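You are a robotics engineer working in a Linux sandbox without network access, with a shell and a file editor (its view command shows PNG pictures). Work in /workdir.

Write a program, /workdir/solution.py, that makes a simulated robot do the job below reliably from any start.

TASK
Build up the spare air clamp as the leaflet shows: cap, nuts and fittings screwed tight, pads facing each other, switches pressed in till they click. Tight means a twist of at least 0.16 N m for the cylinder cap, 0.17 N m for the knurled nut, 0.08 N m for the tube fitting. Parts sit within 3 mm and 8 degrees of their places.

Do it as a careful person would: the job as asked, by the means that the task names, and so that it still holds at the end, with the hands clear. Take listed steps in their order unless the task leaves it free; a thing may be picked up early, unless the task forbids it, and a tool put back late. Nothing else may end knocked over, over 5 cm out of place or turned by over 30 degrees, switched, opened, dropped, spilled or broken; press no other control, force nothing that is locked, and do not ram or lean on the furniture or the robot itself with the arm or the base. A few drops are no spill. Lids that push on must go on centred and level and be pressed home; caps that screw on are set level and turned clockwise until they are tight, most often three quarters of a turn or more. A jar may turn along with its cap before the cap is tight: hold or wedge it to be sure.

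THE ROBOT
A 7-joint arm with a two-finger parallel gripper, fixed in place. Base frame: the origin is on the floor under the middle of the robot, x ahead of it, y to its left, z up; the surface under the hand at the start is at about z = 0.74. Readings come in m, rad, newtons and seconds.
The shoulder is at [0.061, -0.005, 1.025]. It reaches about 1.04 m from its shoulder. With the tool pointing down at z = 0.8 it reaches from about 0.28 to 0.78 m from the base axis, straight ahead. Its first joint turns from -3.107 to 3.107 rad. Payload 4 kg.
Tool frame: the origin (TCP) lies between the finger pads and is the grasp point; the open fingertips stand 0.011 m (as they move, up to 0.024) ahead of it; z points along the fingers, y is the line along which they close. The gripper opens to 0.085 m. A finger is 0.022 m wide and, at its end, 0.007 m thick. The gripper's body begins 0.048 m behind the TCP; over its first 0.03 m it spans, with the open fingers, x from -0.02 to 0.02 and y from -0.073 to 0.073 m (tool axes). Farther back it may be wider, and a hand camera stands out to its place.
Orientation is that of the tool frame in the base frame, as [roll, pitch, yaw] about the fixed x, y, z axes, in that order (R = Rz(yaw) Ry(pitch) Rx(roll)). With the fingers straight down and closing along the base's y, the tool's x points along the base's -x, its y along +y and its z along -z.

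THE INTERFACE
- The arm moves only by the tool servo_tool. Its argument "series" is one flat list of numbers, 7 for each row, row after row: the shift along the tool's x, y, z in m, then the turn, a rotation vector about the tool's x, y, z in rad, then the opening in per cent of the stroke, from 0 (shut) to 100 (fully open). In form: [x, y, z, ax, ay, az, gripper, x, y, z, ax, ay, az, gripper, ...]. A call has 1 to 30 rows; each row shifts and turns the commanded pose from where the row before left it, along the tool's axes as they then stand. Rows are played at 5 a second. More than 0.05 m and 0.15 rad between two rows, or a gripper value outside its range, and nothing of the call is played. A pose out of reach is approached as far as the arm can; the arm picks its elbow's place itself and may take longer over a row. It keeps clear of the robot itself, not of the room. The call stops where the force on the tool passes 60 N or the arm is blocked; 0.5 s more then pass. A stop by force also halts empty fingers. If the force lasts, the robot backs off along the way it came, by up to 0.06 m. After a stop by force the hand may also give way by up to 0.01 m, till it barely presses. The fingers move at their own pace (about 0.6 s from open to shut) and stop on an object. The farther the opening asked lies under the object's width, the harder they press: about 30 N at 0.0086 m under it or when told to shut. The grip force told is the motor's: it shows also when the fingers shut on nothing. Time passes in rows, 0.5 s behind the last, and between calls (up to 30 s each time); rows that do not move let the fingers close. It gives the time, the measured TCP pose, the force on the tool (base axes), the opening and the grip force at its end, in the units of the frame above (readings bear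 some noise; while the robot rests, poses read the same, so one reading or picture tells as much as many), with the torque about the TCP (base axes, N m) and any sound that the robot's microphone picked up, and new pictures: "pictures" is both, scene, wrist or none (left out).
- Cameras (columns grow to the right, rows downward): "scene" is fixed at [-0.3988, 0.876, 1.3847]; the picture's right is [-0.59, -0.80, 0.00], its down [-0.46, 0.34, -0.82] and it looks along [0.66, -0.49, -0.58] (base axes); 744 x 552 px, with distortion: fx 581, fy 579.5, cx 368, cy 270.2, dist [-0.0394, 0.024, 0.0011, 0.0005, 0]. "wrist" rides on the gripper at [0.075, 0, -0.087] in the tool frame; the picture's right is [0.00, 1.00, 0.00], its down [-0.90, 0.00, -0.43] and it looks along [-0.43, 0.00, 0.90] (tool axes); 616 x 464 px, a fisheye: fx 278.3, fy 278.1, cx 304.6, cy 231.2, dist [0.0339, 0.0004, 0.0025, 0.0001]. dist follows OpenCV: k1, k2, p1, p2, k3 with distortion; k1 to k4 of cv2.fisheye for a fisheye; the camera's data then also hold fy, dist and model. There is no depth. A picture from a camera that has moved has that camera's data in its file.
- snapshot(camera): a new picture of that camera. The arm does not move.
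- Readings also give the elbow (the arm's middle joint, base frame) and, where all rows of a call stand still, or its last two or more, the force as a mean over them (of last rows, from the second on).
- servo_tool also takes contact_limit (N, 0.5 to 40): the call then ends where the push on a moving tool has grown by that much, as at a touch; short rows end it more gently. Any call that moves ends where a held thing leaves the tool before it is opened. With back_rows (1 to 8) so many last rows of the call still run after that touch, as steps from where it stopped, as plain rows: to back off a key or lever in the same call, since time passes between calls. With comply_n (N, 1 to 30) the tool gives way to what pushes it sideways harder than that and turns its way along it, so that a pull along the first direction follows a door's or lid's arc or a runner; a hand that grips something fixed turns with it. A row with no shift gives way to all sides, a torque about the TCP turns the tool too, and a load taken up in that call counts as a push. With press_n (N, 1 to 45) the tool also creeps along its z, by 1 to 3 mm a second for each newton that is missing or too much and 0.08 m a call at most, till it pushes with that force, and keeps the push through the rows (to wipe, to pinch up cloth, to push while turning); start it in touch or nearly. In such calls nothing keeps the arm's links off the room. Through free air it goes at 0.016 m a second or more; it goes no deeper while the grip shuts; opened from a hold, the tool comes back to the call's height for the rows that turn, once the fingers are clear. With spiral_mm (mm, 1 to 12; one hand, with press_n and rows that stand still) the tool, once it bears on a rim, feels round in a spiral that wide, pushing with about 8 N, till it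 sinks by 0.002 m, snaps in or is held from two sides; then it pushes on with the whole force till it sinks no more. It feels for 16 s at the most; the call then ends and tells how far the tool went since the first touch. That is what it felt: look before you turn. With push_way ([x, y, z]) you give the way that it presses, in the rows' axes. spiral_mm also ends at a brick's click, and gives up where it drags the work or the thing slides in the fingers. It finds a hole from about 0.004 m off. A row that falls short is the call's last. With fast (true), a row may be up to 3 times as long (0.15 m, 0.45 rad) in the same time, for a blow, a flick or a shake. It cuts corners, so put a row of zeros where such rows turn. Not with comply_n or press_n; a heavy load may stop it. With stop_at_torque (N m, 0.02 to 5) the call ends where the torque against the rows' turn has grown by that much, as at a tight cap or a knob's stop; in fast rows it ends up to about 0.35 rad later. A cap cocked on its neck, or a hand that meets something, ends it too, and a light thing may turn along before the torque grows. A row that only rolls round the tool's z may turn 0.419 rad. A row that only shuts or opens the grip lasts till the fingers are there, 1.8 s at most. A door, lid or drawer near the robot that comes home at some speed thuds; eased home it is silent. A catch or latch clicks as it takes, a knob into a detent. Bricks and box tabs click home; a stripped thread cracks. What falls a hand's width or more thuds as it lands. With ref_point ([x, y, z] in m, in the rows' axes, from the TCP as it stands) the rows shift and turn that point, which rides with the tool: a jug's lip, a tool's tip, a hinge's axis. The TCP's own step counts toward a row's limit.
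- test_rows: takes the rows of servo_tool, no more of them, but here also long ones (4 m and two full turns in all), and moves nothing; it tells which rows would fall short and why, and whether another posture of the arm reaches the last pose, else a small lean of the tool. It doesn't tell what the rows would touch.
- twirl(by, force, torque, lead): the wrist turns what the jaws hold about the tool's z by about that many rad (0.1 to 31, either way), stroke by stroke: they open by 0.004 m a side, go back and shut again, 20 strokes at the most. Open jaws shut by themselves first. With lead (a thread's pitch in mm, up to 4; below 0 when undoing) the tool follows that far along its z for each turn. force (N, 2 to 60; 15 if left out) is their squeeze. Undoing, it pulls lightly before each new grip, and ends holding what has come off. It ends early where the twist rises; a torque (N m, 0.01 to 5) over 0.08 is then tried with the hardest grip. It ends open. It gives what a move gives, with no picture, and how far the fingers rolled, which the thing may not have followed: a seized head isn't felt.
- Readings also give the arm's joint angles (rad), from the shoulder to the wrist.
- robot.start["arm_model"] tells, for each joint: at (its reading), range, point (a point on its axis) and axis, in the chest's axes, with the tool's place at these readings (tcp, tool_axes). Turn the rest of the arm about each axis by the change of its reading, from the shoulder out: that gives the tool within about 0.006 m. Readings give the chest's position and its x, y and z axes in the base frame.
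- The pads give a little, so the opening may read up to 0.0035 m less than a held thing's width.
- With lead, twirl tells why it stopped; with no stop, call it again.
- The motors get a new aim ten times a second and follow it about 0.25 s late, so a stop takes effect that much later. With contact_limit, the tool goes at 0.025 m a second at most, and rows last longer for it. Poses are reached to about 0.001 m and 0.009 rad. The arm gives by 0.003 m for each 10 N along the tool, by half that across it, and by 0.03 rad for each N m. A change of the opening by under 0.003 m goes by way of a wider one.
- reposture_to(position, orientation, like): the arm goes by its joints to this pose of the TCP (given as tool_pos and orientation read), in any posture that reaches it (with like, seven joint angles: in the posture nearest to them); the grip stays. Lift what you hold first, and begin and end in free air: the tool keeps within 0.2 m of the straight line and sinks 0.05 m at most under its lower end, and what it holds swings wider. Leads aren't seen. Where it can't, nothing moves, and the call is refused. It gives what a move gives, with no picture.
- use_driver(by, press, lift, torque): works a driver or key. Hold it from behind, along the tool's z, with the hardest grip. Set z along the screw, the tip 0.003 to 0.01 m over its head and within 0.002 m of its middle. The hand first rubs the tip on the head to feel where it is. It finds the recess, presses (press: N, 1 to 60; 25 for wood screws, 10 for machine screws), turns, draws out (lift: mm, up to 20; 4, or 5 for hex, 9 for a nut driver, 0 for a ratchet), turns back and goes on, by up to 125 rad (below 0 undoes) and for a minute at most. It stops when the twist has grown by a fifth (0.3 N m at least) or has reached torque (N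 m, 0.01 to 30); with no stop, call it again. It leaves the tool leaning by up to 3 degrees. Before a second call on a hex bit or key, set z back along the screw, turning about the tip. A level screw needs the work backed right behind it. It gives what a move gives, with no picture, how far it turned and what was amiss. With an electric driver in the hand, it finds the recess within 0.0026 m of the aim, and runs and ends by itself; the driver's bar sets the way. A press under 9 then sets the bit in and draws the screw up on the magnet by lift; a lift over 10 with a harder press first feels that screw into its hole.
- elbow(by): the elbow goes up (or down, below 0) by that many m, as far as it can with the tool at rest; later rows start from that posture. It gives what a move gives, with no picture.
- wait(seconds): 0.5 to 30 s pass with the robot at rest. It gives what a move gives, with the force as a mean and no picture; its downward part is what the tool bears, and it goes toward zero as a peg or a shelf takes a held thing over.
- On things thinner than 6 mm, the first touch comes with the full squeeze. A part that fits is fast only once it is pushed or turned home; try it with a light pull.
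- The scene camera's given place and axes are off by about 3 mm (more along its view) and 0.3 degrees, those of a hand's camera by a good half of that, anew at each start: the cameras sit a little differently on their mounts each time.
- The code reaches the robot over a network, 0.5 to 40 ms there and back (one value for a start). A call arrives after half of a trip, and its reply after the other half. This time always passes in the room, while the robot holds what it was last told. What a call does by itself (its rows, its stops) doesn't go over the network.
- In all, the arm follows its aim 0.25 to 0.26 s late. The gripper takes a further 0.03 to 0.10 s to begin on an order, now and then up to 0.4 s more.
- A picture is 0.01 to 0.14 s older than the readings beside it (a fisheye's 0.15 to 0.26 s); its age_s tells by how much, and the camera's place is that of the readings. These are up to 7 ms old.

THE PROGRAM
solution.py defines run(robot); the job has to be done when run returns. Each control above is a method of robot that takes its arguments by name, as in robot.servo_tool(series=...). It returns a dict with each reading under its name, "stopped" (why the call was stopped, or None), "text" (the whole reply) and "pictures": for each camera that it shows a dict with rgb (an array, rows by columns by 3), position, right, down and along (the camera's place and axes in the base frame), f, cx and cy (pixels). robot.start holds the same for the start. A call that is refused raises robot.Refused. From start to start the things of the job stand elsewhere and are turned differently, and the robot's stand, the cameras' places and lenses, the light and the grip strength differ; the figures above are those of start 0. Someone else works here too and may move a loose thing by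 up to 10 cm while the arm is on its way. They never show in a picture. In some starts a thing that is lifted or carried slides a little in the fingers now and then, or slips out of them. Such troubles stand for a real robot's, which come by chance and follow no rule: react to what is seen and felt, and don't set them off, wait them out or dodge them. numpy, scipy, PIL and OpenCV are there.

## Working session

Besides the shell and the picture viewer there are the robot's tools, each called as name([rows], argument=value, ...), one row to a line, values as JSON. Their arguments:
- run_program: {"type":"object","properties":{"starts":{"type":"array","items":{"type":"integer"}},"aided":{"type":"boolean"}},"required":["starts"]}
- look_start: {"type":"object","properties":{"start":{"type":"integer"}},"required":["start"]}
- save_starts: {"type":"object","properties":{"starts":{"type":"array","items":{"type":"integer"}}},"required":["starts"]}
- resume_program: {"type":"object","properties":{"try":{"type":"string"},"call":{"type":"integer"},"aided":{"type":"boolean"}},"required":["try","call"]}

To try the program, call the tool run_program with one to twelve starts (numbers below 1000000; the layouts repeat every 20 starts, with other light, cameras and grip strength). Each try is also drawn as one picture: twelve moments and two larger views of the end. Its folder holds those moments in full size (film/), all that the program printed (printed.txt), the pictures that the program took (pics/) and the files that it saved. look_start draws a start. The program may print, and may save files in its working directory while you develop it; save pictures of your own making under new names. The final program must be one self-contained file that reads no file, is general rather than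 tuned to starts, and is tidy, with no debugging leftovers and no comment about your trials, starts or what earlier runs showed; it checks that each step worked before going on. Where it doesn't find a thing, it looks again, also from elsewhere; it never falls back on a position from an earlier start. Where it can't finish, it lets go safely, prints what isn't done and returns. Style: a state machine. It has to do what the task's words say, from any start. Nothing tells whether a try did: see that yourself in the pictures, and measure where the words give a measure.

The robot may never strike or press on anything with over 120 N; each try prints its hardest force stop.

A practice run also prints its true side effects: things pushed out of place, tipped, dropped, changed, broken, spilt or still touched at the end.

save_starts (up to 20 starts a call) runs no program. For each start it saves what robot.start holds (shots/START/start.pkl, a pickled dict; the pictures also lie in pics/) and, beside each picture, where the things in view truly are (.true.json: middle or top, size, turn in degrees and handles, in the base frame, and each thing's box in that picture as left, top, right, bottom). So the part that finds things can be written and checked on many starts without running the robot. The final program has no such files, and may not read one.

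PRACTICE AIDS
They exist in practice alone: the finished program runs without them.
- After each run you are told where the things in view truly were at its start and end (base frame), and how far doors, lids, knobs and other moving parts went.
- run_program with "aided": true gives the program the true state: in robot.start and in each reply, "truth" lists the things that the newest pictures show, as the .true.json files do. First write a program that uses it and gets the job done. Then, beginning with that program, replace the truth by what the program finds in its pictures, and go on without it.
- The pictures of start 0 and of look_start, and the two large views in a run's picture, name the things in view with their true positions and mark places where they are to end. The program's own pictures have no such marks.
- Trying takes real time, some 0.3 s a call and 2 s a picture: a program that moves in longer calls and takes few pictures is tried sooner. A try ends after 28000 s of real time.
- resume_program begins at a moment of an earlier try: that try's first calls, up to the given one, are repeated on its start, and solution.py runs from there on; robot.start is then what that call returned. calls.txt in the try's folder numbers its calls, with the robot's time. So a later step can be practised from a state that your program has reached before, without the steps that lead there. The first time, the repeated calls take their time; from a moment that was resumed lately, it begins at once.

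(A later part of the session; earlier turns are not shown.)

```bash
cd /workdir; cat src/p1_things.py; cat src/p6_job.py
```

```text
# ---------------------------------------------------------------- the things of the job

SIDES = (1, -1)
POSE_DOWN = np.diag([-1.0, 1.0, -1.0])


def fingertip(width):
    """How far the fingertips stand ahead of the TCP at this opening."""
    return np.interp(width / MM, (0, 26, 40, 51, 70, 85), (23.9, 23.7, 22.5, 20.8, 16.3, 10.9)) * MM


@lru_cache(None)
def hand_shape(width_mm):
    half, tip = width_mm / 2, fingertip(width_mm * MM) / MM
    boxes = [(-21, 21, -63 - half / 3.5, 63 + half / 3.5, -110, -48, 0, ''),
             (-20, 20, -49 - half * 0.62, 49 + half * 0.62, -48, tip - 55, 0, ''),
             (62, 100, -16, 16, -128, -77, 0, ''), (25, 78, -54, 54, -185, -125, 0, ''),
             (-62, -30, -22, 22, -130, -85, 0, '')]
    for s in SIDES:
        boxes += [(-11, 11, s * half, s * (half + 7.5), tip - 38, tip, 0, ''),
                  (-11, 11, s * (half + 7.5), s * (half + 15), tip - 38, tip - 6, 0, ''),
                  (-19.5, 19.5, s * half, s * (half + 16), tip - 56, tip - 38, 0, ''),
                  (-14, 14, s * (half + 15), s * (half + 35), tip - 56, tip - 36, 0, '')]
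    rods = [(0, 0, 42, z - 55, z, '') for z in range(-80, -330, -55)]
    return Shape(boxes, rods, step=6)


def hand(tool, width):
    return Body(hand_shape(round(width / MM)), tool)


def headroom(tool, width):
    """How far the hand is over the table. All of it but the fingers counts as lower than it is."""
    corners = hand_shape(round(width / MM)).corners
    return (apply(tool, corners)[:, 2] - 8 * MM * (corners[:, 2] < -30 * MM)).min() - TABLE


@dataclass
class Grip:
    """A way to hold a part: the point between the pads, the best way for the tool's y, and the width there.

    edges tells where on the pads the point may lie: 0 is their middle, 1 and -1 are their corners.
    """
    point: tuple
    axis: np.ndarray
    width: float
    edges: tuple = (0, 1, -1)

    def __post_init__(self):
        self.point, self.width = np.array(self.point) * MM, self.width * MM


@dataclass
class Thread:
    """lead is in mm a turn and tight in N m. For a firmer hold the fingers reach so many mm deeper to turn the part."""
    turns: float
    lead: float
    tight: float
    deeper: float = 0


@dataclass(eq=False)
class Kind:
    """A sort of thing. Lengths are in mm.

    rests: the directions that can face down on the table, the proper one first.
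    grips: the first is the one to fit it with. spins: in how many turns about its upright axis it looks the same.
    seats: (x, y, yaw) of its places on the clamp. Its foot first meets the clamp at the height rim,
    slides down to home, give or take slack, and ends at seated. push is the force for sliding it in.
    sure: how well its edges and colours must show for it to count as seen in its place.
    slant: how many degrees off level it may be let go.
    """
    name: str
    shape: Shape
    rests: tuple = (-UP,)
    grips: tuple = ()
    spins: int = 1
    seats: tuple = ()
    rim: float = 0
    home: float = 0
    slack: float = 0
    seated: float = 0
    push: float = 8
    sure: float = 0.4
    slant: float = 0
    thread: Thread = None

    @property
    def round(self):
        return self.spins > 2

    def resting(self, down, x=0.0, y=0.0, yaw=0.0):
        """Its pose with this direction on the table and its middle over (x, y)."""
        T = pose(axes=turn(UP * yaw) @ turn(swing(down, -UP)))
        middle = apply(T, self.shape.middle)
        return shifted(T, (x - middle[0], y - middle[1], TABLE - Body(self.shape, T).bottom))


CLAMP = Kind('clamp body', Shape(
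    boxes=[(-81, 54.5, -104, 104, 0, 8, 1, 'grey'), (-30, 30, -91.2, 91.2, 8, 48, 1, 'grey'),
           (-75.3, -30, -50.8, 50.8, 8, 30, 1, 'grey'), (30, 48, -34, 34, 8, 40, 1, 'grey')],
    rods=[(0, 0, 19.1, 48, 56, 'grey')] + [(0, s * 78, 2.85, 48, 70, 'grey') for s in SIDES]
    + [(0, s * 56, 2.4, 48, 59, 'grey') for s in SIDES],
    rings=[(0, 0, 16, 56, 1)] + [(-62.2, s * 32, 5, 30, 1) for s in SIDES],
    frames=[(34.8, 42.8, s * 14, s * 24, 40, 1) for s in SIDES], step=2))
RACK = Kind('switch rack', Shape(boxes=[(-14, 14, -80, 80, 0, 12, 0.5, 'white')], step=2), spins=2)
RACK_FLOOR = 3 * MM
LEAFLET = Shape(boxes=[(0, 150, -218, 218, 0, 332, 0, 'white')], step=8)
LEAFLET_LEAN = 36 * DEG

PISTON = Kind(
    'piston', Shape(rods=[(0, 0, 15.5, 0, 14, 'brass'), (0, 0, 6, 14, 50, 'steel')], step=1),
    rests=(-UP, unit(AHEAD + 0.264 * UP)),
    grips=(Grip((0, 0, 40), LEFT, 12), Grip((0, 0, 9), LEFT, 30.5), Grip((0, 0, 28), LEFT, 12),
           Grip((0, 0, 25), UP, 50)),
    spins=24, seats=((0, 0, 0),), rim=56, home=26, slack=8, seated=26, sure=0.05, slant=15)
SPRING = Kind(
    'spring', Shape(rods=[(0, 0, 8.8, 0, 15, 'wire')], rings=[(0, 0, 7.1, 15, 1)], step=1),
    rests=(-UP, AHEAD), grips=(Grip((0, 0, 11), LEFT, 17.5), Grip((0, 0, 7.5), UP, 15)),
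    spins=24, seats=((0, 0, 0),), rim=76, home=57, slack=3, seated=40, push=4, sure=0.78)
COILS = Shape(rods=[(0, 0, 8.8, 0, 15, 'wire')], step=1,
              rings=[(0, 0, 7.1, 15, 1), (0, 0, 7.1, 0, -1)] + [(0, 0, 8.8, z, 0) for z in (3, 6, 9, 12)])
CAP = Kind(
    'cylinder cap',
    Shape(rods=[(0, 0, 23, 0, 14, 'blue')], rings=[(0, 0, 6.55, 14, 1), (0, 0, 19.3, 0, -1)], step=1),
    rests=(-UP, UP, AHEAD), grips=(Grip((0, 0, 10), LEFT, 45.5), Grip((0, 0, 7), LEFT, 45.5), Grip((0, 0, 7), UP, 14)),
    spins=24, seats=((0, 0, 0),), rim=68, home=52.5, slack=2, seated=48, push=10, thread=Thread(3, 1.5, 0.16))
JAW = Kind(
    'jaw',
    Shape(boxes=[(-28, 28, -20, 20, 0, 8, 0.5, 'grey'), (-28.3, -17.3, -13, 13, 8, 22, 0.4, 'grey'),
                 (-21.2, -17.3, -13, 13, 22, 54, 0.4, 'grey')]
          + [(-28.3, -21.2, s * 8.85, s * 13, 22, 54, 0.3, 'grey') for s in SIDES]
          + [(-28.3, -25.7, s * 4.6, s * 8.85, 22, 54, 0.3, 'grey') for s in SIDES],
          rings=[(x, 0, r, z, facing) for x, r in ((16, 3.5), (-6, 3)) for z, facing in ((8, 1), (0, -1))], step=1),
    rests=(-UP, LEFT, -LEFT, -AHEAD, unit(AHEAD + UP)),
    grips=(Grip((-22.8, 0, 40), -LEFT, 26), Grip((-22.8, 0, 40), AHEAD, 11), Grip((-22.8, 0, 28), LEFT, 26),
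           Grip((-10, 0, 5), LEFT, 40), Grip((8, 0, 4), UP, 8)),
    seats=((0, 62, 90), (0, -62, -90)), rim=70, home=48, slack=5, seated=48, push=4, sure=0.8, slant=35)
NUT = Kind(
    'knurled nut',
    Shape(rods=[(0, 0, 6.7, 0, 4.3, 'brass'), (0, 0, 11.9, 4.3, 14, 'brass')],
          rings=[(0, 0, 3.2, 14, 1), (0, 0, 3.2, 0, -1)], step=1),
    rests=(-UP, UP, AHEAD), grips=(Grip((0, 0, 10), LEFT, 23.5), Grip((0, 0, 7), LEFT, 23.5), Grip((0, 0, 7), UP, 14)),
    spins=24, seats=((0, 78, 0), (0, -78, 0)), rim=70, home=62, slack=3, seated=56, push=6,
    thread=Thread(6, 1.0, 0.17, 3.5))
PAD = Kind(
    'grip pad',
    Shape(boxes=[(1, 6, -20, 20, 0, 38, 0.3, 'brass'), (-2.35, 1, -4, 4, 0, 30, 0.1, 'brass'),
                 (-6, -2.35, -7.8, 7.8, 0, 30, 0.2, 'brass')], step=1),
    rests=(-UP, AHEAD, -AHEAD),
    grips=(Grip((3.5, 0, 26), LEFT, 40), Grip((0, 0, 22), AHEAD, 12), Grip((2.5, 0, 22), LEFT, 40),
           Grip((2.5, 0, 19), UP, 38)),
    seats=((0, 34.4, -90), (0, -34.4, 90)), rim=102, home=70, slack=6, seated=70, sure=0.3)
FITTING = Kind(
    'tube fitting',
    Shape(rods=[(0, 0, 4.5, 0, 7, 'brass'), (0, 0, 8.2, 7, 24.3, 'steel'), (0, 0, 7.2, 24.3, 30, 'blue')],
          rings=[(0, 0, 3, 30, 1)], step=1),
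    rests=(-UP, AHEAD, UP), grips=(Grip((0, 0, 18), LEFT, 16.8), Grip((0, 0, 15), UP, 30)),
    spins=24, seats=((-62.2, 32, 0), (-62.2, -32, 0)), rim=30, home=26, slack=1.8, seated=23, push=6, sure=0.6,
    thread=Thread(3, 1.0, 0.08))
SWITCH = Kind(
    'reed switch',
    Shape(boxes=[(-3.4, 3.4, -4.45, 4.45, 0, 32.2, 0.2, 'black'), (-2.15, 2.15, -3.2, 3.2, 32.2, 33, 0, 'red')],
          step=1),
    rests=(-UP, AHEAD, LEFT),
    grips=(Grip((0, 0, 28.5), -LEFT, 9, (-1,)), Grip((0, 0, 22), AHEAD, 7), Grip((0, 0, 22), LEFT, 9),
           Grip((0, 0, 16.5), UP, 33, (0, 1, -1, 1.4, -1.4))),
    spins=2, seats=((38.8, 19, 0), (38.8, -19, 0)), rim=40, home=26, slack=1, seated=26, sure=0.25)
PARTS = (PISTON, SPRING, CAP, JAW, NUT, PAD, FITTING, SWITCH)


@dataclass(eq=False)
class Thing(Body):
    kind: Kind = None
    score: float = 0.0

    @classmethod
    def of(cls, kind, T, score=0.0):
        return cls(kind.shape, T, kind, score)

    @property
    def down(self):
        return -self.pose[2, :3]

    @property
    def upright(self):
        return self.pose[2, 2] > 0.9999

    @property
    def settled(self):
        """The thing, tipped over its lowest corner into the nearest of its ways to rest."""
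        down = max(self.kind.rests, key=lambda rest: rest @ self.down)
        corners = apply(self.pose, self.shape.corners)
        tipped = turned(self.pose, swing(self.pose[:3, :3] @ down, -UP), corners[corners[:, 2].argmin()])
        return Thing.of(self.kind, shifted(tipped, UP * (TABLE - Body(self.shape, tipped).bottom)), self.score)


# ---------------------------------------------------------------- the job

# Places of the camera in the clamp's frame: x, y, heading and height. The first survey ends close over the clamp.
SURVEYS = ([(0.06, y, 180, 0.38) for y in (-0.24, 0, 0.24)]
           + [(-0.02, 0.04, -90, 0.25), (-0.02, -0.04, 90, 0.25), (0.05, 0, 180, 0.22)],
           [(x, y * np.sign(x), 180, 0.27) for x in (-0.08, 0.14) for y in (-0.3, -0.1, 0.1, 0.3)],
           [(x, y * np.sign(x), heading, 0.3) for x, heading in ((-0.12, 135), (0.1, 225))
            for y in (-0.36, -0.12, 0.12, 0.36)])
CLOSE_LOOKS = ((0.07, 0, 180), (-0.02, 0.08, 180), (-0.02, -0.08, 180), (-0.06, 0, 0), (0, 0.07, -90), (0, -0.07, 90))
PECKS = [(0, 0)] + [(0.8 * np.cos(angle), 0.8 * np.sin(angle)) for angle in np.array((0, 180, 60, 240, 120, 300)) * DEG]
MOST_SETBACKS, MOST_STATES = 12, 120


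class Setback(Exception):
    """A step didn't work out."""


class State(Enum):
    FIND_CLAMP = auto()
    SURVEY = auto()
    EXAMINE = auto()
    INSPECT = auto()
    CHOOSE = auto()
    DRAG = auto()
    APPROACH = auto()
    PICK = auto()
    SET_DOWN = auto()
    ALIGN = auto()
    INSERT = auto()
    SCREW = auto()
    TIGHTEN = auto()
    RELEASE = auto()
    PRESS = auto()
    CHECK = auto()
    RECOVER = auto()
    GIVE_UP = auto()
    PARK = auto()
    DONE = auto()


class Job:
    """The state machine. Each state is the method of its name, which returns the next state."""

    def __init__(self, robot):
        self.arm = Arm(robot)
        self.todo = [(kind, index) for kind in PARTS for index in range(len(kind.seats))]
        self.bench = self.frame = self.seat = self.grasp = self.load = self.failed = None
        self.surveys = self.setbacks = self.states = self.wound = 0
        self.first_views, self.views, self.doubtful, self.finds, self.examined = [], [], [], [], []
        self.seat_touched = False

    def run(self):
        state = State.FIND_CLAMP
        while state is not State.DONE:
            state = self.step(state)
        left = ', '.join(f'{kind.name} {index + 1}' for kind, index in self.todo)
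        print(f'Not done: {left}.' if left else 'The air clamp is built up.')

    def step(self, state):
        ending = state in (State.GIVE_UP, State.PARK)
        self.states += 1
        if not ending and (self.setbacks > MOST_SETBACKS or self.states > MOST_STATES):
            return State.GIVE_UP
        try:
            return getattr(self, state.name.lower())()
        except (Setback, self.arm.robot.Refused, ValueError, cv2.error) as trouble:
            print(f'{state.name.lower()}: {trouble}')
            self.setbacks, self.failed = self.setbacks + 1, state
            return State.DONE if ending else State.RECOVER

    # ------------------------------------------------------------ helpers

    @property
    def holding(self):
        return -4.5 * MM < self.arm.opening - self.grasp.grip.width < 2.5 * MM

    @property
    def height(self):
        """How high the foot of the load is over the table, in mm."""
        return ((self.arm.tool @ self.load.pose)[2, 3] - TABLE) / MM

    @property
    def lacking(self):
        """Whether fewer parts of the present kind are known than are still to be fitted."""
        kind = self.todo[0][0]
        return sum(thing.kind is kind for thing in self.bench.loose) < sum(other is kind for other, _ in self.todo)

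    def require(self, arrived=True):
        if self.load and not self.holding:
            raise Setback(f'the {self.load.kind.name} has left the fingers')
        if not arrived or self.arm.tangled:
            raise Setback('the arm did not get there as planned')

    def travel(self, goal, width=None):
        arm = self.arm
        path = self.bench.route(arm.aim, arm.roll, goal, max(width or 0, arm.opening), self.load)
        if path is None:
            raise Setback('there is no free way')
        self.require(arm.follow(path, width))

    def rise(self, by=HOVER):
        """Goes straight up, gently at first."""
        first = raised(self.arm.aim, min(by, 30 * MM))
        return self.arm.follow(between(self.arm.aim, first, 8 * MM) + between(first, raised(self.arm.aim, by), 20 * MM))

    def let_go(self, push=0.0):
        """Opens a little, aiming no deeper than push, and rises."""
        arm = self.arm
        arm.shift(UP * (max(0, arm.tool[2, 3] - arm.aim[2, 3]) - push))
        arm.grip(arm.opening + 8 * MM)
        self.load = None
        self.rise()

    def look_at_load(self):
        view = self.arm.look()
        self.require()
        self.load = locate_load(view, self.arm.tool, self.load, self.bench.bodies())
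        return view

    def look_from(self, spot, heading, height):
        """A view of a spot from above, with the heading given in the clamp's frame. None if there is no way there."""
        arm, bench = self.arm, self.bench
        places = (lookout(spot, yaw_of(self.frame) + heading * DEG, height + more) for more in (0, 0.03, 0.06))
        place = next((T for T in places if T is not None and bench.room(T, STROKE) > ROOM), None)
        path = place is not None and bench.route(arm.aim, arm.roll, place, STROKE)
        arrived = path and arm.follow(path, STROKE)
        self.require()
        return arm.look() if arrived else None

    def look_round(self, point):
        """Up to four close views of a point."""
        views = (self.look_from(point + self.frame[:3, :3] @ (x, y, 0), heading, 0.18) for x, y, heading in CLOSE_LOOKS)
        return list(islice(filter(None, views), 4))

    def look_at_seat(self, heights):
        """The part on its seat, sought from two sides, or None."""
        views = filter(None, (self.look_from(self.seat.pose[:3, 3], heading, 0.2) for heading in (150, 210)))
        return next(filter(None, (self.bench.on_seat(view, self.seat, heights) for view in views)), None)

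    def push_home(self):
        """Pushes the load down into its seat. Tells whether it was stopped where it should be."""
        kind = self.seat.kind
        self.arm.shift(UP * min(0, kind.home - 4.5 - self.height) * MM, 1.2 * MM, contact_limit=kind.push)
< truncated lines 341-359 >
...     """Steps that turn the part clockwise from this yaw, which counts as turned."""
        count, steps = int(np.ceil(by / row)), []
        for i in range(count):
            self.wound += by / count
            steps.append((self.on_thread(yaw - by * (i + 1) / count), 0))
        return steps

    def new_goal(self):
        """A free place to set the load down, upright if its hold allows."""
        thing = Thing.of(self.load.kind, self.arm.tool @ self.load.pose)
        spots = self.bench.spots(thing)
        goals = self.bench.goals(thing, self.load.pose, self.grasp.grip.width, thing.kind.rests, spots)
        self.grasp.goal = next(goals, None)
        if self.grasp.goal is None:
            raise Setback(f'there is no place to set the {thing.kind.name} down')

    def lower_onto_goal(self):
        target = self.grasp.goal.pose @ inverse(self.load.pose)
        self.travel(raised(target, HOVER))
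        self.arm.descend(target, ((25, 10), (8, 4), (-3, 1.2)), 3)
        self.require()
        self.doubtful = [self.grasp.goal.settled]
        self.bench.loose += self.doubtful
        self.let_go()

    # ------------------------------------------------------------ finding

    def find_clamp(self):
        arm = self.arm
        picture = arm.robot.start['pictures']['scene']
        clamp = find_clamp(View(picture, place_of(picture)))
        if arm.tangled or arm.reply['joint angles'][1] < 0:
            arm.unfold()
        for bearing in np.array((0, 40, 80, -40, -80)) * DEG:
            if clamp:
                break
            spot = (*SHOULDER[:2], TABLE) + turn(UP * bearing) @ (0.55, 0, 0)
            arm.follow(between(arm.aim, lookout(spot, bearing + np.pi, 0.48), 40 * MM, arm.roll), STROKE)
            clamp = find_clamp(arm.look()) or find_clamp(arm.look('scene'))
        if clamp is None:
            print('The clamp body is nowhere to be seen.')
            return State.DONE
        self.bench, self.frame = Bench(clamp), clamp.pose
        return State.SURVEY

    def survey(self):
        arm, bench = self.arm, self.bench
        places = SURVEYS[self.surveys % len(SURVEYS)]
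        self.surveys += 1
        views = list(filter(None, (self.look_from(apply(self.frame, (x, y, 0)), *way) for x, y, *way in places)))
        if len(views) < 2:
            raise Setback('the bench could not be looked over')
        if not self.first_views:
            clamp, mount = calibrate(views, bench.clamp)
            if clamp.score < 0.35:
                raise Setback('the clamp body is not seen clearly')
            bench.clamp, arm.camera = clamp, arm.camera @ mount
            views = [view.corrected(mount) for view in views]
        new = bench.take_stock(views, [RACK] + [kind for kind, _ in self.todo], 0.33 + 0.04 * min(self.surveys, 3))
        if not self.first_views:
            self.first_views = views
            return State.CHOOSE
        self.views = [view.against(self.first_views) for view in views]
        self.doubtful = [thing for thing in new if thing.kind is self.todo[0][0]]
        return State.EXAMINE

    def examine(self):
        """Makes sure how a part lies that has fallen or been turned over, and seeks one that isn't found yet."""
        bench, kind = self.bench, self.todo[0][0]
        bench.loose = [thing for thing in bench.loose if thing not in self.doubtful]
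        places = [(thing.middle, thing) for thing in self.doubtful]
        if self.views and self.lacking:
            places += [(point, None) for point in bench.sightings(self.views, kind)]
        self.finds = []
        for point, expected in places:
            if not self.lacking or any(length(point - thing.middle) < 25 * MM for thing in self.finds):
                continue
            views = self.look_round(point) + self.views
            if thing := len(views) > 1 and bench.identify(views, kind, point, expected):
                self.finds.append(thing)
                self.examined.append(thing)
                if self.seat.may_hold(thing):
                    self.seat_touched = True
                    return State.INSPECT
                bench.loose += [thing] if thing.score > (0.4 if expected else 0.55) else []
        return State.INSPECT if self.lacking else State.CHOOSE

    def inspect(self):
        """A part that is still missing may have come to rest in its seat. If not, the best poor find is tried."""
        kind = self.todo[0][0]
        heights = {kind.seated} if kind is SPRING else {kind.seated, kind.home}
        seen = self.seat_touched and self.look_at_seat(heights)
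        self.seat_touched = False
        if seen and kind is SPRING:
            return State.CHECK
        poor = sorted((thing for thing in self.finds if thing not in self.bench.loose), key=lambda thing: thing.score)
        self.bench.loose += [seen] if seen else poor[-1:]
        return State.CHOOSE

    def choose(self):
        if not self.todo:
            return State.PARK
        kind, index = self.todo[0]
        self.seat = self.bench.seat(kind, index)
        things = [thing for thing in self.bench.loose if thing.kind is kind]
        self.doubtful = [thing for thing in things if not thing.upright and thing not in self.examined]
        if self.doubtful:
            return State.EXAMINE
        urgent = list(filter(self.seat.bears, things)) or [thing for thing in things if thing in self.examined]
        self.grasp = self.bench.choose(urgent or things, self.seat)
        if self.grasp and not (self.lacking and self.surveys < len(SURVEYS)):
            return State.PICK if self.grasp.thing in self.examined else State.APPROACH
        self.setbacks += 1
        if self.lacking:
            print(f'A {kind.name} is missing; looking again.')
            return State.SURVEY
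        self.doubtful = (urgent or things)[:1]
        return State.DRAG if self.doubtful[0] in self.examined else State.EXAMINE

    def drag(self):
        """Draws a part that the fingers can't get round into the open."""
        arm, bench, thing = self.arm, self.bench, self.doubtful[0]
        way = bench.drag(thing)
        if way is None:
            raise Setback(f'the {thing.kind.name} is out of reach')
        tool, shift = way
        self.travel(raised(tool, HOVER), 0)
        bench.loose.remove(thing)
        self.surveys, self.views = 0, []
        self.require(arm.descend(tool, ((30, 10), (6, 4)), 4))
        arm.shift(-UP * 9 * MM, 1.2 * MM, contact_limit=3)
        arm.shift(shift, 3 * MM, press_n=5, push_way=(-tool[2, :3]).tolist())
        self.require(self.rise())
        arm.aim = shifted(arm.aim, UP * (arm.tool - arm.aim)[2, 3])
        return State.SURVEY

    # ------------------------------------------------------------ fetching

    def approach(self):
        expected = self.grasp.thing
        self.travel(raised(self.grasp.tool, HOVER), self.grasp.opening)
        thing = self.bench.refresh(self.arm.look(), expected.middle, expected)
        if thing is None:
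            print(f'The {expected.kind.name} is not where it was; looking again.')
            return State.SURVEY
        self.grasp = self.bench.choose([thing], self.seat) if thing.upright else None
        if self.grasp is None:
            return State.CHOOSE
        return State.PICK if length(thing.middle - expected.middle) < 8 * MM else State.APPROACH

    def pick(self):
        arm, grasp, thing = self.arm, self.grasp, self.grasp.thing
        self.travel(raised(grasp.tool, HOVER), grasp.opening)
        self.bench.loose.remove(thing)
        self.surveys, self.views = 0, []
        self.require(arm.descend(grasp.tool, ((30, 10), (10, 5), (3, 2), (0, 1.5)), 6))
        arm.grip(0)
        if not self.holding:
            raise Setback(f'the fingers missed the {thing.kind.name}')
        if thing.kind is SWITCH and not grasp.goal and abs(arm.opening - grasp.grip.width) > 1.1 * MM:
            self.bench.loose.append(Thing.of(SWITCH, thing.pose @ flat(0, 0, 0, np.pi / 2)))
            self.let_go()
            return State.CHOOSE
        off = inverse(arm.tool) @ grasp.tool
        self.load = Thing.of(thing.kind, pose(off[:3, 3] * (1, 0, 1), turn(turn_of(off[:3, :3]) * LEFT)) @ grasp.hold)
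        self.seat_touched = True
        if self.seat.bears(thing) and self.push_home():
            return State.SCREW if thing.kind.thread else State.RELEASE
        self.require(self.rise())
        return State.SET_DOWN if grasp.goal else State.ALIGN

    def set_down(self):
        goal = self.grasp.goal
        self.travel(raised(goal.pose @ inverse(self.load.pose), HOVER))
        self.bench.refresh(self.look_at_load(), goal.middle)
        if self.bench.room(goal.pose @ inverse(self.load.pose), self.arm.opening + 8 * MM, self.load) < 4 * MM:
            self.new_goal()
            return State.SET_DOWN
        self.lower_onto_goal()
        return State.CHOOSE if self.grasp.thing.upright and goal.upright else State.EXAMINE

    # ------------------------------------------------------------ fitting

    def align(self):
        bench, (kind, index) = self.bench, self.todo[0]
        at_rim = self.seat.at(kind.rim) @ inverse(self.load.pose)
        hovers = [raised(at_rim, by * MM) for by in range(18, 100, 8)]
        self.travel(next((T for T in hovers if bench.room(T, self.arm.opening, self.load) > ROOM + 2 * MM), hovers[-1]))
        view = self.look_at_load()
        if kind is PAD:
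            jaw = bench.fitted[JAW, index]
            cover = [*bench.bodies(jaw), Body(kind.shape, self.arm.tool @ self.load.pose)]
            seen = settle([view], jaw, cover, (3, 2, 1.5, 1.2))
            if seen.score > 0.35:
                bench.fitted[JAW, index] = seen
            self.seat = bench.seat(kind, index)
        return State.INSERT

    def insert(self):
        arm, seat, kind = self.arm, self.seat, self.seat.kind
        start = kind.rim + 2
        for peck in PECKS:
            target = pose((*np.multiply(peck, MM), 0)) @ seat.at(start) @ inverse(self.load.pose)
            arm.descend(target, ((10, 6), (5, 1.5), (2, 1), (0, 1))[any(peck):], kind.push, self.load.pose[:3, 3])
            self.require()
            if self.push_home():
                return State.SCREW if kind.thread else State.RELEASE
            start = min(self.height + 2, kind.rim + 2)
            arm.shift(UP * 8 * MM, 2 * MM)
        raise Setback(f'the {kind.name} does not slide in')

    def screw(self):
        """Runs the part down its thread, stroke by stroke, till little more than the last twist is left."""
        arm, seat, thread = self.arm, self.seat, self.seat.kind.thread
        self.wound = seat.first_stroke
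        self.require(arm.follow([shifted(turned(arm.aim, -UP * self.wound * u, seat.pose[:3, 3]), -UP * u * 1.2 * MM)
                                 for u in np.linspace(0, 1, 6)[1:]]))
        while (left := 2 * np.pi * thread.turns - 1.0 - self.wound) > 0.1:
            self.require(arm.play(self.regrip(seat.arc) + self.stroke(seat.arc, min(2 * seat.arc, left), 0.41)))
            if arm.reply['ft_torque'][2] > thread.tight + 0.06:
                break
        return State.TIGHTEN

    def tighten(self):
        """Turns on till the twist has stopped two strokes. A grip that slips is asked for less, but always enough.

        As the hand springs back at such a stop, a short stroke without one comes last.
        """
        arm, tight, arc = self.arm, self.seat.kind.thread.tight, min(self.seat.arc, 0.5)
        stops = 0
        for strokes in range(18):
            self.require(arm.play(self.regrip(arc)))
            reserve = 0.02 + (0.6 * tight + 0.01) * 0.75 ** max(0, strokes - stops - 1)
            arrived = arm.play(self.stroke(arc, 2 * arc, 0.15), stop_at_torque=tight + reserve)
            stopped = 'torque grew' in arm.reply['text']
            self.require(arrived or stopped)
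            stops += stopped
            if stops == 2:
                self.require(arm.play(self.regrip(arc) + self.stroke(arc, min(2 * arc, 0.25), 0.085)))
                return State.RELEASE
        raise Setback(f'the {self.seat.kind.name} does not get tight')

    def release(self):
        """A switch is let go under a light push, as a pull would unlatch it."""
        switch = self.seat.kind is SWITCH
        self.let_go(3 * MM * switch)
        return State.PRESS if switch and not self.arm.clicked else State.CHECK

    def press(self):
        """Presses a switch that has popped out of its latch back in, with the shut fingertips."""
        arm = self.arm
        over = shifted(self.seat.pose @ inverse(self.grasp.hold), UP * 14 * MM)
        arm.grip(0)
        self.require(arm.descend(over, ((10, 8), (0, 2)), 6))
        arm.shift(-UP * 18 * MM, 1.2 * MM, contact_limit=15)
        self.require(self.rise())
        if not arm.clicked:
            raise Setback('the reed switch does not click')
        return State.CHECK

    def check(self):
        kind, heights = self.seat.kind, [self.seat.kind.seated]
        seen = self.bench.on_seat(self.arm.look(), self.seat, heights)
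        if not self.seat.is_filled_by(seen):
            seen = self.look_at_seat(heights)
        if not self.seat.is_filled_by(seen):
            raise Setback(f'the {kind.name} is not seen in its place')
        T = shifted(seen.pose, UP * (self.seat.pose - seen.pose)[2, 3]) if kind is JAW else self.seat.pose
        self.bench.fitted[self.todo.pop(0)] = Thing.of(kind, T)
        self.setbacks = self.states = 0
        self.seat_touched = self.arm.clicked = False
        return State.CHOOSE

    # ------------------------------------------------------------ ending

    def recover(self):
        """Gets the hand free and up. A part that is still held is taken back to the table for a new grip."""
        arm = self.arm
        arm.rest()
        if self.load and (not self.holding or self.failed in (State.SCREW, State.TIGHTEN)):
            self.load = None
        if not self.load:
            arm.grip(min(max(arm.width, arm.opening + 8 * MM), STROKE))
        self.rise(max(0, TABLE + 0.15 - arm.aim[2, 3]))
        if arm.tangled:
            arm.unfold()
        if not self.load:
            return State.SURVEY if self.bench else State.FIND_CLAMP
        self.new_goal()
        return State.SET_DOWN

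    def give_up(self):
        """Sets down what the hand holds: in a free place, or else on whatever lies below."""
        if self.load and self.holding:
            try:
                self.rise(max(0, TABLE + 0.15 - self.arm.aim[2, 3]))
                self.new_goal()
                self.lower_onto_goal()
            except Setback:
                self.arm.shift(UP * (TABLE - self.arm.aim[2, 3]), 4 * MM, contact_limit=3)
                self.let_go()
        return State.PARK

    def park(self):
        self.rise(max(0, TABLE + 0.25 - self.arm.aim[2, 3]))
        return State.DONE


def run(robot):
    Job(robot).run()
```

```bash
cd /workdir; cat src/p0_core.py; cat src/p4_arm.py
```

```text
"""Builds up the spare air clamp: finds the parts with the cameras and fits them in the leaflet's order."""
from collections import Counter, namedtuple
from copy import copy
from dataclasses import dataclass, replace
from enum import Enum, auto
from functools import cached_property, lru_cache
from itertools import chain, islice, product

import cv2
import numpy as np
from scipy.spatial.transform import Rotation

cv2.setNumThreads(1)
MM = 1e-3
DEG = np.pi / 180
AHEAD, LEFT, UP = np.eye(3)
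TABLE = 0.74


# ---------------------------------------------------------------- poses

def turn(vector):
    return cv2.Rodrigues(np.asarray(vector, float))[0]


def turn_of(matrix):
    return Rotation.from_matrix(matrix).as_rotvec()


def swing(a, b):
    """The shortest turn that takes direction a to direction b."""
    axis = np.cross(a, b)
    sine = np.linalg.norm(axis)
    return (axis / sine if sine > 1e-9 else LEFT) * np.arctan2(sine, np.dot(a, b))


def pose(position=(0, 0, 0), axes=None):
    T = np.eye(4)
    T[:3, 3] = position
    if axes is not None:
        T[:3, :3] = axes
    return T


def flat(x, y, z, yaw=0.0):
    return pose((x, y, z), turn(UP * yaw))


def inverse(T):
    return pose(-T[:3, :3].T @ T[:3, 3], T[:3, :3].T)


def apply(T, points):
    return np.asarray(points, float) @ T[:3, :3].T + T[:3, 3]


def shifted(T, by):
    return pose(T[:3, 3] + by, T[:3, :3])


def turned(T, vector, about):
    R = turn(vector)
    return pose(about + R @ (T[:3, 3] - about), R @ T[:3, :3])


def yaw_of(T):
    return np.arctan2(T[1, 0], T[0, 0])


def wrap(angle):
    return (angle + np.pi) % (2 * np.pi) - np.pi


def length(v):
    return np.linalg.norm(v, axis=-1)


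def unit(v):
    return v / (length(v)[..., None] + 1e-12)


def ramp(value, low, high):
    """-1 up to low, 1 from high on."""
    return np.clip(2 * (value - low) / (high - low) - 1, -1, 1)


# ---------------------------------------------------------------- shapes

class Shape:
    """A rigid thing made of boxes and upright rods, given in mm.

    boxes: (x0, x1, y0, y1, z0, z1, edge radius, colour); rods: (x, y, radius, z0, z1, colour);
    rings (x, y, radius, z, facing) and frames (x0, x1, y0, y1, z, facing) are the rims of holes.
    """

    def __init__(self, boxes=(), rods=(), rings=(), frames=(), step=1.5):
        self.boxes = np.array([b[:6] for b in boxes], float).reshape(-1, 3, 2) * MM
        self.rods = np.array([r[:5] for r in rods], float).reshape(-1, 5) * MM
        self.boxes.sort(axis=2)
        self.colours = [solid[-1] for solid in (*boxes, *rods)]
        self.step = step * MM
        curves, hulls = [], []
        for box, (*_, bevel, _) in zip(self.boxes, boxes):
            corners = np.stack(np.meshgrid(*box, indexing='ij'), -1).reshape(8, 3)
            hulls.append(corners)
            for a, b in [(corners[i], corners[i | bit]) for i in range(8) for bit in (1, 2, 4) if not i & bit]:
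                curves.append(self.line(a, b, outward=np.sign(a - box.mean(1)) * (a == b), bevel=bevel * MM))
        for x, y, radius, z0, z1 in self.rods:
            curves += [self.circle(x, y, radius, z) for z in (z0, z1)]
            hulls.append(np.vstack([self.circle(x, y, radius, z, count=20)[:, :3] for z in (z0, z1)]))
        for *size, facing in rings:
            curves.append(self.circle(*np.array(size) * MM, facing))
        for *size, facing in frames:
            x0, x1, y0, y1, z = np.array(size) * MM
            corners = np.array([(x0, y0, z), (x1, y0, z), (x1, y1, z), (x0, y1, z)])
            curves += [self.line(corners[i - 1], corners[i], facing) for i in range(4)]
        self.curves = np.vstack(curves)
        self.corners = np.vstack(hulls)
        self.owners = np.concatenate([np.full(len(hull), i) for i, hull in enumerate(hulls)])
        self.centres = np.array([hull.mean(0) for hull in hulls])
        self.wires = np.vstack([self.corners, self.curves[::max(1, round(3 / step)), :3]])
        self.middle = (self.corners.min(0) + self.corners.max(0)) / 2
        self.radius = length(self.corners - self.middle).max()

    def line(self, a, b, facing=0, outward=(0, 0, 0), bevel=0.0):
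        """Rows of point, tangent, outward way, edge radius and facing along a straight edge."""
        count = max(1, int(length(b - a) / self.step))
        at = (np.arange(count)[:, None] + 1.0) / (count + 1)
        return np.hstack([a + at * (b - a), np.tile([*unit(b - a), *outward, bevel, facing], (count, 1))])

    def circle(self, x, y, radius, z, facing=0, count=None):
        count = count or max(16, int(2 * np.pi * radius / self.step))
        angle = np.arange(count) * 2 * np.pi / count
        c, s, o = np.cos(angle), np.sin(angle), np.zeros(count)
        return np.stack([x + radius * c, y + radius * s, z + o, -s, c, o, o, o, o, o, facing + o], 1)

    def outline(self, eye):
        """Points on the edges as seen from eye, their tangents, and how far each can be relied on (0 if hidden)."""
        curves = [self.curves]
        for x, y, radius, z0, z1 in self.rods:
            dx, dy = eye[0] - x, eye[1] - y
            spread = np.arccos(min(1.0, radius / max(np.hypot(dx, dy), 1e-6)))
            for angle in np.arctan2(dy, dx) + np.array([-spread, spread]):
                foot = np.array([x + radius * np.cos(angle), y + radius * np.sin(angle), z0])
                curves.append(self.line(foot, foot + UP * (z1 - z0)))
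        points, tangents, outward, bevel, facing = np.hsplit(np.vstack(curves), (3, 6, 9, 10))
        rays = unit(eye - points)
        seen = (facing[:, 0] == 0) | (facing[:, 0] * rays[:, 2] > 0.3)
        seen &= (np.abs((rays * tangents).sum(1)) < 0.95) & ~self.hides(points, eye)
        crease = ((outward * rays) > 0).sum(1, keepdims=True) == 2
        across = unit(np.cross(tangents, rays))
        bulge = np.where(crease, unit(outward), across * np.sign((across * outward).sum(1, keepdims=True)))
        trust = np.where(crease, 1 / (1 + (bevel / (0.6 * MM)) ** 2), 1)[:, 0] * np.where(facing[:, 0], 2, 1)
        return points + bevel * (bulge - outward), tangents, seen * trust

    def hides(self, points, eye, grow=-0.04 * MM):
        """Which of the points lie behind the shape as seen from eye."""
        way = eye - points + 1e-9
        hidden = np.zeros(len(points), bool)
        for box in self.boxes:
            a, b = (box[:, 0] - grow - points) / way, (box[:, 1] + grow - points) / way
            hidden |= np.maximum(np.minimum(a, b).max(1), 0) < np.minimum(np.maximum(a, b).min(1), 1)
        for x, y, radius, z0, z1 in self.rods:
            off = points[:, :2] - (x, y)
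            square = (way[:, :2] ** 2).sum(1)
            mid = -(off * way[:, :2]).sum(1) / square
            half = np.sqrt(np.maximum(mid ** 2 - ((off ** 2).sum(1) - (radius + grow) ** 2) / square, 0))
            a, b = (z0 - grow - points[:, 2]) / way[:, 2], (z1 + grow - points[:, 2]) / way[:, 2]
            enter = np.maximum(np.maximum(np.minimum(a, b), mid - half), 0)
            hidden |= enter < np.minimum(np.minimum(np.maximum(a, b), mid + half), 1)
        return hidden

    def distance(self, points, limit):
        """The least distance of the points from the shape, up to limit."""
        low, high = self.corners.min(0) - limit, self.corners.max(0) + limit
        points = points[((points > low) & (points < high)).all(1)]
        if len(points) == 0:
            return limit
        gaps = [np.maximum(box[:, 0] - points, points - box[:, 1]) for box in self.boxes]
        gaps += [np.stack([np.hypot(points[:, 0] - x, points[:, 1] - y) - radius,
                           np.maximum(z0 - points[:, 2], points[:, 2] - z1)], 1) for x, y, radius, z0, z1 in self.rods]
        return min(limit, *(length(np.maximum(gap, 0)).min() for gap in gaps))


@dataclass(eq=False)
class Body:
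    """A shape at a pose."""
    shape: Shape
    pose: np.ndarray

    @property
    def middle(self):
        return apply(self.pose, self.shape.middle)

    @property
    def bottom(self):
        return apply(self.pose, self.shape.corners)[:, 2].min()

    def overlap(self, others):
        """The share of its edges that lie well inside of other bodies or under the table."""
        points = apply(self.pose, self.shape.wires)
        inside = points[:, 2] < TABLE - 2 * MM
        for other in others:
            local = apply(inverse(other.pose), points)
            inside |= other.shape.hides(local, local + 1e-6, -2 * MM)
        return inside.mean()

    def gap(self, others, limit=15 * MM):
        """The least distance to the other bodies, up to limit."""
        for other in others:
            if length(self.middle - other.middle) < self.shape.radius + other.shape.radius + limit:
                T = inverse(self.pose) @ other.pose
                limit = self.shape.distance(apply(T, other.shape.wires), limit)
                limit = other.shape.distance(apply(inverse(T), self.shape.wires), max(limit, 1e-6))
        return limit


# ---------------------------------------------------------------- the arm

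SHOULDER = np.array([0.061, -0.005, 1.025])
UPPER_ARM, FOREARM, HAND = 0.4208, 0.3185, 0.3095
FULL_SPAN = 0.73
CAMERA = np.array([0.075, 0, -0.087])
STROKE = 0.085
ROLL_LIMIT = 2.7
Posture = namedtuple('Posture', 'span radius bend roll twist')


def facing(heading, lean=0.0):
    """The axes of a tool that points down, leaning towards the heading, which is the way its camera looks."""
    return turn(UP * heading) @ turn(-LEFT * lean) @ POSE_DOWN


def tilt_and_heading(T):
    tilt = swing(-UP, T[:3, 2])
    return tilt, yaw_of(turn(-tilt) @ T[:3, :3] @ POSE_DOWN)


def lean_of(T):
    return np.arccos(np.clip(-T[2, 2], -1, 1))


def azimuth(position):
    return np.arctan2(position[1] - SHOULDER[1], position[0] - SHOULDER[0])


def remoteness(position):
    """How far a place on the table is from where the arm is most nimble."""
    return abs(length((position - SHOULDER)[:2]) - 0.52)


def posture(T):
    """With the elbow up: how far the wrist is from the shoulder and from its axis, and its bend, roll and twist."""
    wrist = T[:3, 3] - HAND * T[:3, 2] - SHOULDER
    span, radius = length(wrist), length(wrist[:2])
    cosine = (span ** 2 + FOREARM ** 2 - UPPER_ARM ** 2) / (2 * span * FOREARM)
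    slope = np.arctan2(wrist[2], radius) - np.arccos(np.clip(cosine, -1, 1))
    forearm = np.array([*(np.cos(slope) * wrist[:2] / radius), np.sin(slope)])
    hinge = unit(np.cross(forearm, T[:3, 2]))
    return Posture(span, radius, np.arccos(forearm @ T[:3, 2]), np.arctan2(hinge @ T[:3, 0], -hinge @ T[:3, 1]),
                   np.arccos(np.clip(hinge @ unit(np.cross(UP, wrist)), -1, 1)))


def leeway(T):
    """How far the wrist is from poses in which it may straighten and then fold over the wrong way, in rad."""
    wrist = posture(T)
    return min(1.3 - wrist.twist, wrist.bend - 0.35 - lean_of(T) * (0.25 + 0.22 * abs(wrist.roll)))


def reachable(T):
    span, radius, bend, roll, _ = posture(T)
    return 0.3 < span < FULL_SPAN and radius > 0.25 and bend < 1.93 and abs(roll) < ROLL_LIMIT and leeway(T) > 0


def raised(T, by):
    """The pose, higher up by so much, and tilted about the TCP if the arm would be too short otherwise."""
    T = shifted(T, UP * by)
    side = turn(UP * azimuth(T[:3, 3])) @ LEFT
    tilted = (turned(T, -side * tilt * DEG, T[:3, 3]) for tilt in range(20))
    return next((one for one in tilted if posture(one).span < FULL_SPAN), T)


def lookout(spot, heading, height):
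    """A pose with the camera this high over the spot, tilted as far as it takes to reach it, or None."""
    upright = pose(spot + UP * height, facing(heading)) @ pose(-CAMERA)
    side = turn(UP * azimuth(spot)) @ LEFT
    tilted = (turned(upright, side * tilt * DEG, spot) for tilt in sorted(range(-40, 41, 4), key=abs))
    return next((T for T in tilted if reachable(T) and posture(T).span < 0.69), None)


def between(A, B, step, roll=None):
    """Poses from A to B, a row apart: straight, or round the robot if the wrist's roll at A is given."""
    (tilt_a, heading_a), (tilt_b, heading_b) = tilt_and_heading(A), tilt_and_heading(B)
    a, b = A[:3, 3], B[:3, 3]
    spin, sweep = wrap(heading_b - heading_a), 0.0
    if roll is not None:
        sweep = wrap(azimuth(b) - azimuth(a))
        spin += 2 * np.pi * round((posture(B).roll - roll + sweep - spin) / (2 * np.pi))
    b = SHOULDER + turn(-UP * sweep) @ (b - SHOULDER)
    way = np.hypot(length(b - a), sweep * max(length((a - SHOULDER)[:2]), length((b - SHOULDER)[:2])))
    count = max(1, int(np.ceil(max(way / step, (abs(spin) + length(tilt_b - tilt_a)) / 0.145) - 0.01)))
    return [pose(SHOULDER + turn(UP * sweep * u) @ (a + u * (b - a) - SHOULDER),
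                 turn(tilt_a + u * (tilt_b - tilt_a)) @ facing(heading_a + u * spin))
            for u in np.arange(1, count + 1) / count]


class Arm:
    """Keeps the last readings, the commanded pose (aim) and opening (width), and whether a latch has clicked in."""

    def __init__(self, robot):
        self.robot = robot
        self.reply = robot.start
        self.aim = self.tool
        self.clicked = False
        self.width = min(self.opening, STROKE)
        self.camera = inverse(self.tool) @ place_of(robot.start['pictures']['wrist'])

    @property
    def tool(self):
        return pose(self.reply['tool_pos'], Rotation.from_euler('xyz', self.reply['orientation']).as_matrix())

    @property
    def opening(self):
        return self.reply['opening']

    @property
    def roll(self):
        """The wrist's roll as posture tells it, in the turn where the last joint stands."""
        joint = self.reply['joint angles'][6]
        return joint + wrap(posture(self.aim).roll - joint)

    @property
    def tangled(self):
        """Whether the wrist is bent the wrong way, so that its joints aren't where posture tells."""
        *_, twist, bend, _ = self.reply['joint angles']
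        return bend < 0.1 or abs(twist) > 2

    def call(self, control, **arguments):
        """Uses one of the robot's controls and listens: a latch snaps as it takes, and pops as it lets go."""
        reply = getattr(self.robot, control)(**arguments)
        heard = reply['text'].partition('heard:')[2].partition('\n')[0]
        self.clicked = (self.clicked or 'snap' in heard or 'click' in heard) and 'pop' not in heard
        return reply

    def play(self, steps, **options):
        """Runs through (pose, width) steps, in shifts of whole tenths of a mm. Tells whether it got to the end."""
        for first in range(0, len(steps), 30):
            poses, series = [self.aim], []
            for T, self.width in steps[first:first + 30]:
                move = inverse(poses[-1]) @ T
                shift = np.round(move[:3, 3], 4)
                poses.append(pose(apply(poses[-1], shift), T[:3, :3]))
                series += [*shift, *turn_of(move[:3, :3]), np.clip(100 * self.width / STROKE, 0, 100)]
            self.reply = self.call('servo_tool', series=[float(x) for x in series], pictures='none', **options)
            self.aim = poses[-1]
            if self.reply['stopped'] or 'out of reach' in self.reply['text']:
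                self.aim = self.halted(poses)
                return False
        return True

    def halted(self, poses):
        """The commanded pose after a stop: the measured one, or as far along the rows as the tool got."""
        if 'now the measured one' in self.reply['text']:
            return self.tool
        here = self.tool[:3, 3]
        options = []
        for A, B in zip(poses, poses[1:]):
            way = B[:3, 3] - A[:3, 3]
            options.append(shifted(A, way * np.clip((here - A[:3, 3]) @ way / (way @ way + 1e-12), 0, 1)))
        aim = min(options, key=lambda T: length(T[:3, 3] - here))
        astray = length(aim[:3, 3] - here) > 4 * MM or length(turn_of(aim[:3, :3].T @ self.tool[:3, :3])) > 0.04
        return self.tool if astray else aim

    def follow(self, poses, width=None, **options):
        return self.play([(T, self.width if width is None else width) for T in poses], **options)

    def move(self, target, step=20 * MM, **options):
        return self.follow(between(self.aim, target, step), **options)

    def shift(self, by, step=20 * MM, **options):
        return self.move(shifted(self.aim, by), step, **options)

    def descend(self, target, stages, limit, point=(0, 0, 0)):
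        """Comes down to the target in stages of (height, row length), and tells whether it met nothing.

        After each stage the aim is trimmed by how far the point, given in the tool's frame, is off.
        """
        trim, up = np.zeros(3), unit(UP - target[2, 1] * target[:3, 1])
        for height, step in stages:
            goal = shifted(target, up * height * MM)
            if not self.move(shifted(goal, trim), step * MM, contact_limit=limit):
                return False
            trim += 0.7 * (apply(goal, point) - apply(self.tool, point))
        return True

    def grip(self, width):
        self.follow([self.aim], width)

    def rest(self):
        self.reply = self.call('wait', seconds=0.5)

    def look(self, camera='wrist'):
        if camera == 'scene':
            picture = self.call('snapshot', camera=camera)['pictures'][camera]
            return View(picture, place_of(picture))
        self.rest()
        picture = self.call('snapshot', camera=camera)['pictures'][camera]
        return View(picture, self.tool @ self.camera, hand(self.tool, self.opening))

    def unfold(self):
        """Brings a backward shoulder or a tangled wrist into the usual posture, high above the bench."""
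        bearing = azimuth(self.aim[:3, 3])
        high = SHOULDER + turn(UP * bearing) @ (0.33, 0, 0.1)
        any(self.move(pose(high, self.aim[:3, :3]), 45 * MM) for _ in range(8))
        target = pose(high, facing(bearing + np.pi / 2))
        if self.aim[2, 3] < TABLE + 0.25:
            return
        try:
            self.reply = self.robot.reposture_to(
                position=high.tolist(), orientation=Rotation.from_matrix(target[:3, :3]).as_euler('xyz').tolist(),
                like=[bearing, 0.15, 0, 1.5, 0, 1.5, posture(target).roll])
            self.aim = target
        except self.robot.Refused:
            pass
```

```bash
cd /workdir; sed -n 135,165p src/p6_job.py; cat sum2.sh; cat dev/tt.py; python3 dev/tt.py 038 | head -60
```

```text
    def look_at_seat(self, heights):
        """The part on its seat, sought from two sides, or None."""
        views = filter(None, (self.look_from(self.seat.pose[:3, 3], heading, 0.2) for heading in (150, 210)))
        return next(filter(None, (self.bench.on_seat(view, self.seat, heights) for view in views)), None)

    def push_home(self):
        """Pushes the load down into its seat. Tells whether it was stopped where it should be."""
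        kind = self.seat.kind
        self.arm.shift(UP * min(0, kind.home - 4.5 - self.height) * MM, 1.2 * MM, contact_limit=kind.push)
        self.require()
        return self.arm.clicked if kind is SWITCH else kind.seated - 2.5 < self.height < kind.home + kind.slack

    def on_thread(self, yaw):
        """The tool's pose that holds the part at this yaw, as far down its thread as it has been turned."""
        kind = self.seat.kind
        height = max(kind.seated, kind.home - kind.thread.lead * self.wound / (2 * np.pi))
        return tool_for(self.seat.at(height - kind.thread.deeper, yaw), kind.grips[0])

    def regrip(self, to):
        """Steps that open the fingers, centre them on the thread, roll back to this yaw and shut."""
        aim = self.arm.aim
        yaw = wrap(tilt_and_heading(aim)[1] - tilt_and_heading(self.on_thread(0))[1])
        back = [self.on_thread(way) for way in np.linspace(yaw, to, int(abs(to - yaw) / 0.41) + 2)[1:]]
        wide = self.seat.kind.grips[0].width + 8 * MM
        return [(T, wide) for T in [aim, *between(aim, self.on_thread(yaw), 10 * MM), *back]] + [(back[-1], 0)]

    def stroke(self, yaw, by, row):
        """Steps that turn the part clockwise from this yaw, which counts as turned."""
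        count, steps = int(np.ceil(by / row)), []
        for i in range(count):
            self.wound += by / count
#!/bin/bash
# only the parts with incidents
for d in /workdir/runs/${1}*; do b=$(basename $d); /workdir/sum.sh "${b}/" 2>/dev/null | sed "1s/.*/== $b/" | grep '==\|<<\|NOT\|CRASH' | sed 's/ V\[[^]]*\] s[0-9.]*/ V/g; s/ L [-0-9.]* s[0-9.]*/ L/g; s/ S\[[^]]*\] y[-0-9.]* s[0-9.]*/ S/g; s/RECOVER /R /g; s/SURVEY/SV/g; s/ is missing or out of reach; looking again./ missing/g' | cut -c1-${2:-260}; done
import glob,re,sys
for r in sys.argv[1:]:
  for f in sorted(glob.glob(f'/workdir/runs/{r}_*/printed.txt')):
    out=[]; on=False; g=0
    for l in open(f):
        if re.match(r'[A-Z_]{4,} ',l):
            if on: out[-1]+=f':{last}'
            on=l.startswith('TIGHTEN'); k=0
            if on: out.append(l.split()[2][:3]+' ')
        elif on and ' Tz' in l:
            last=re.search(r'Tz(\S+)',l).group(1); g=re.search(r' o[\d.]+/([\d.]+)',l).group(1); k+=1
            if k%2==0: out[-1]+='S' if 'torque grew' in l else '-'
    print(f.split('/')[-2], g, ' | '.join(out))
038_start66 21.0 cap -SS:0.3 | nut ------S----S:0.12 | nut -----SS:0.1 | fit --SS:0.18 | fit ---SS:0.07
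038_start68 20.5 cap SS:0.28 | nut ---S----S:0.08 | nut -------SS:0.12 | fit --SS:0.08 | fit --SS:0.13
038_start71 20.7 cap -SS:0.2 | nut ----SS:0.21 | nut --S--S:0.01 | fit --SS:0.12 | fit --SS:0.07
038_start73 22.8 cap -SS:0.33 | nut ------S-S:0.03 | nut --------SS:-0.03 | fit --SS:0.11 | fit ----SS:0.12
038_start92 39.9 cap -SS:0.57 | nut -SS:0.11 | nut -SS:0.01 | fit -SS:0.23 | fit -SS:0.11
038_start93 40.8 cap SS:0.47 | nut -SS:0.02 | nut -S-S:0.19 | fit SS:0.21 | fit SS:0.18
```

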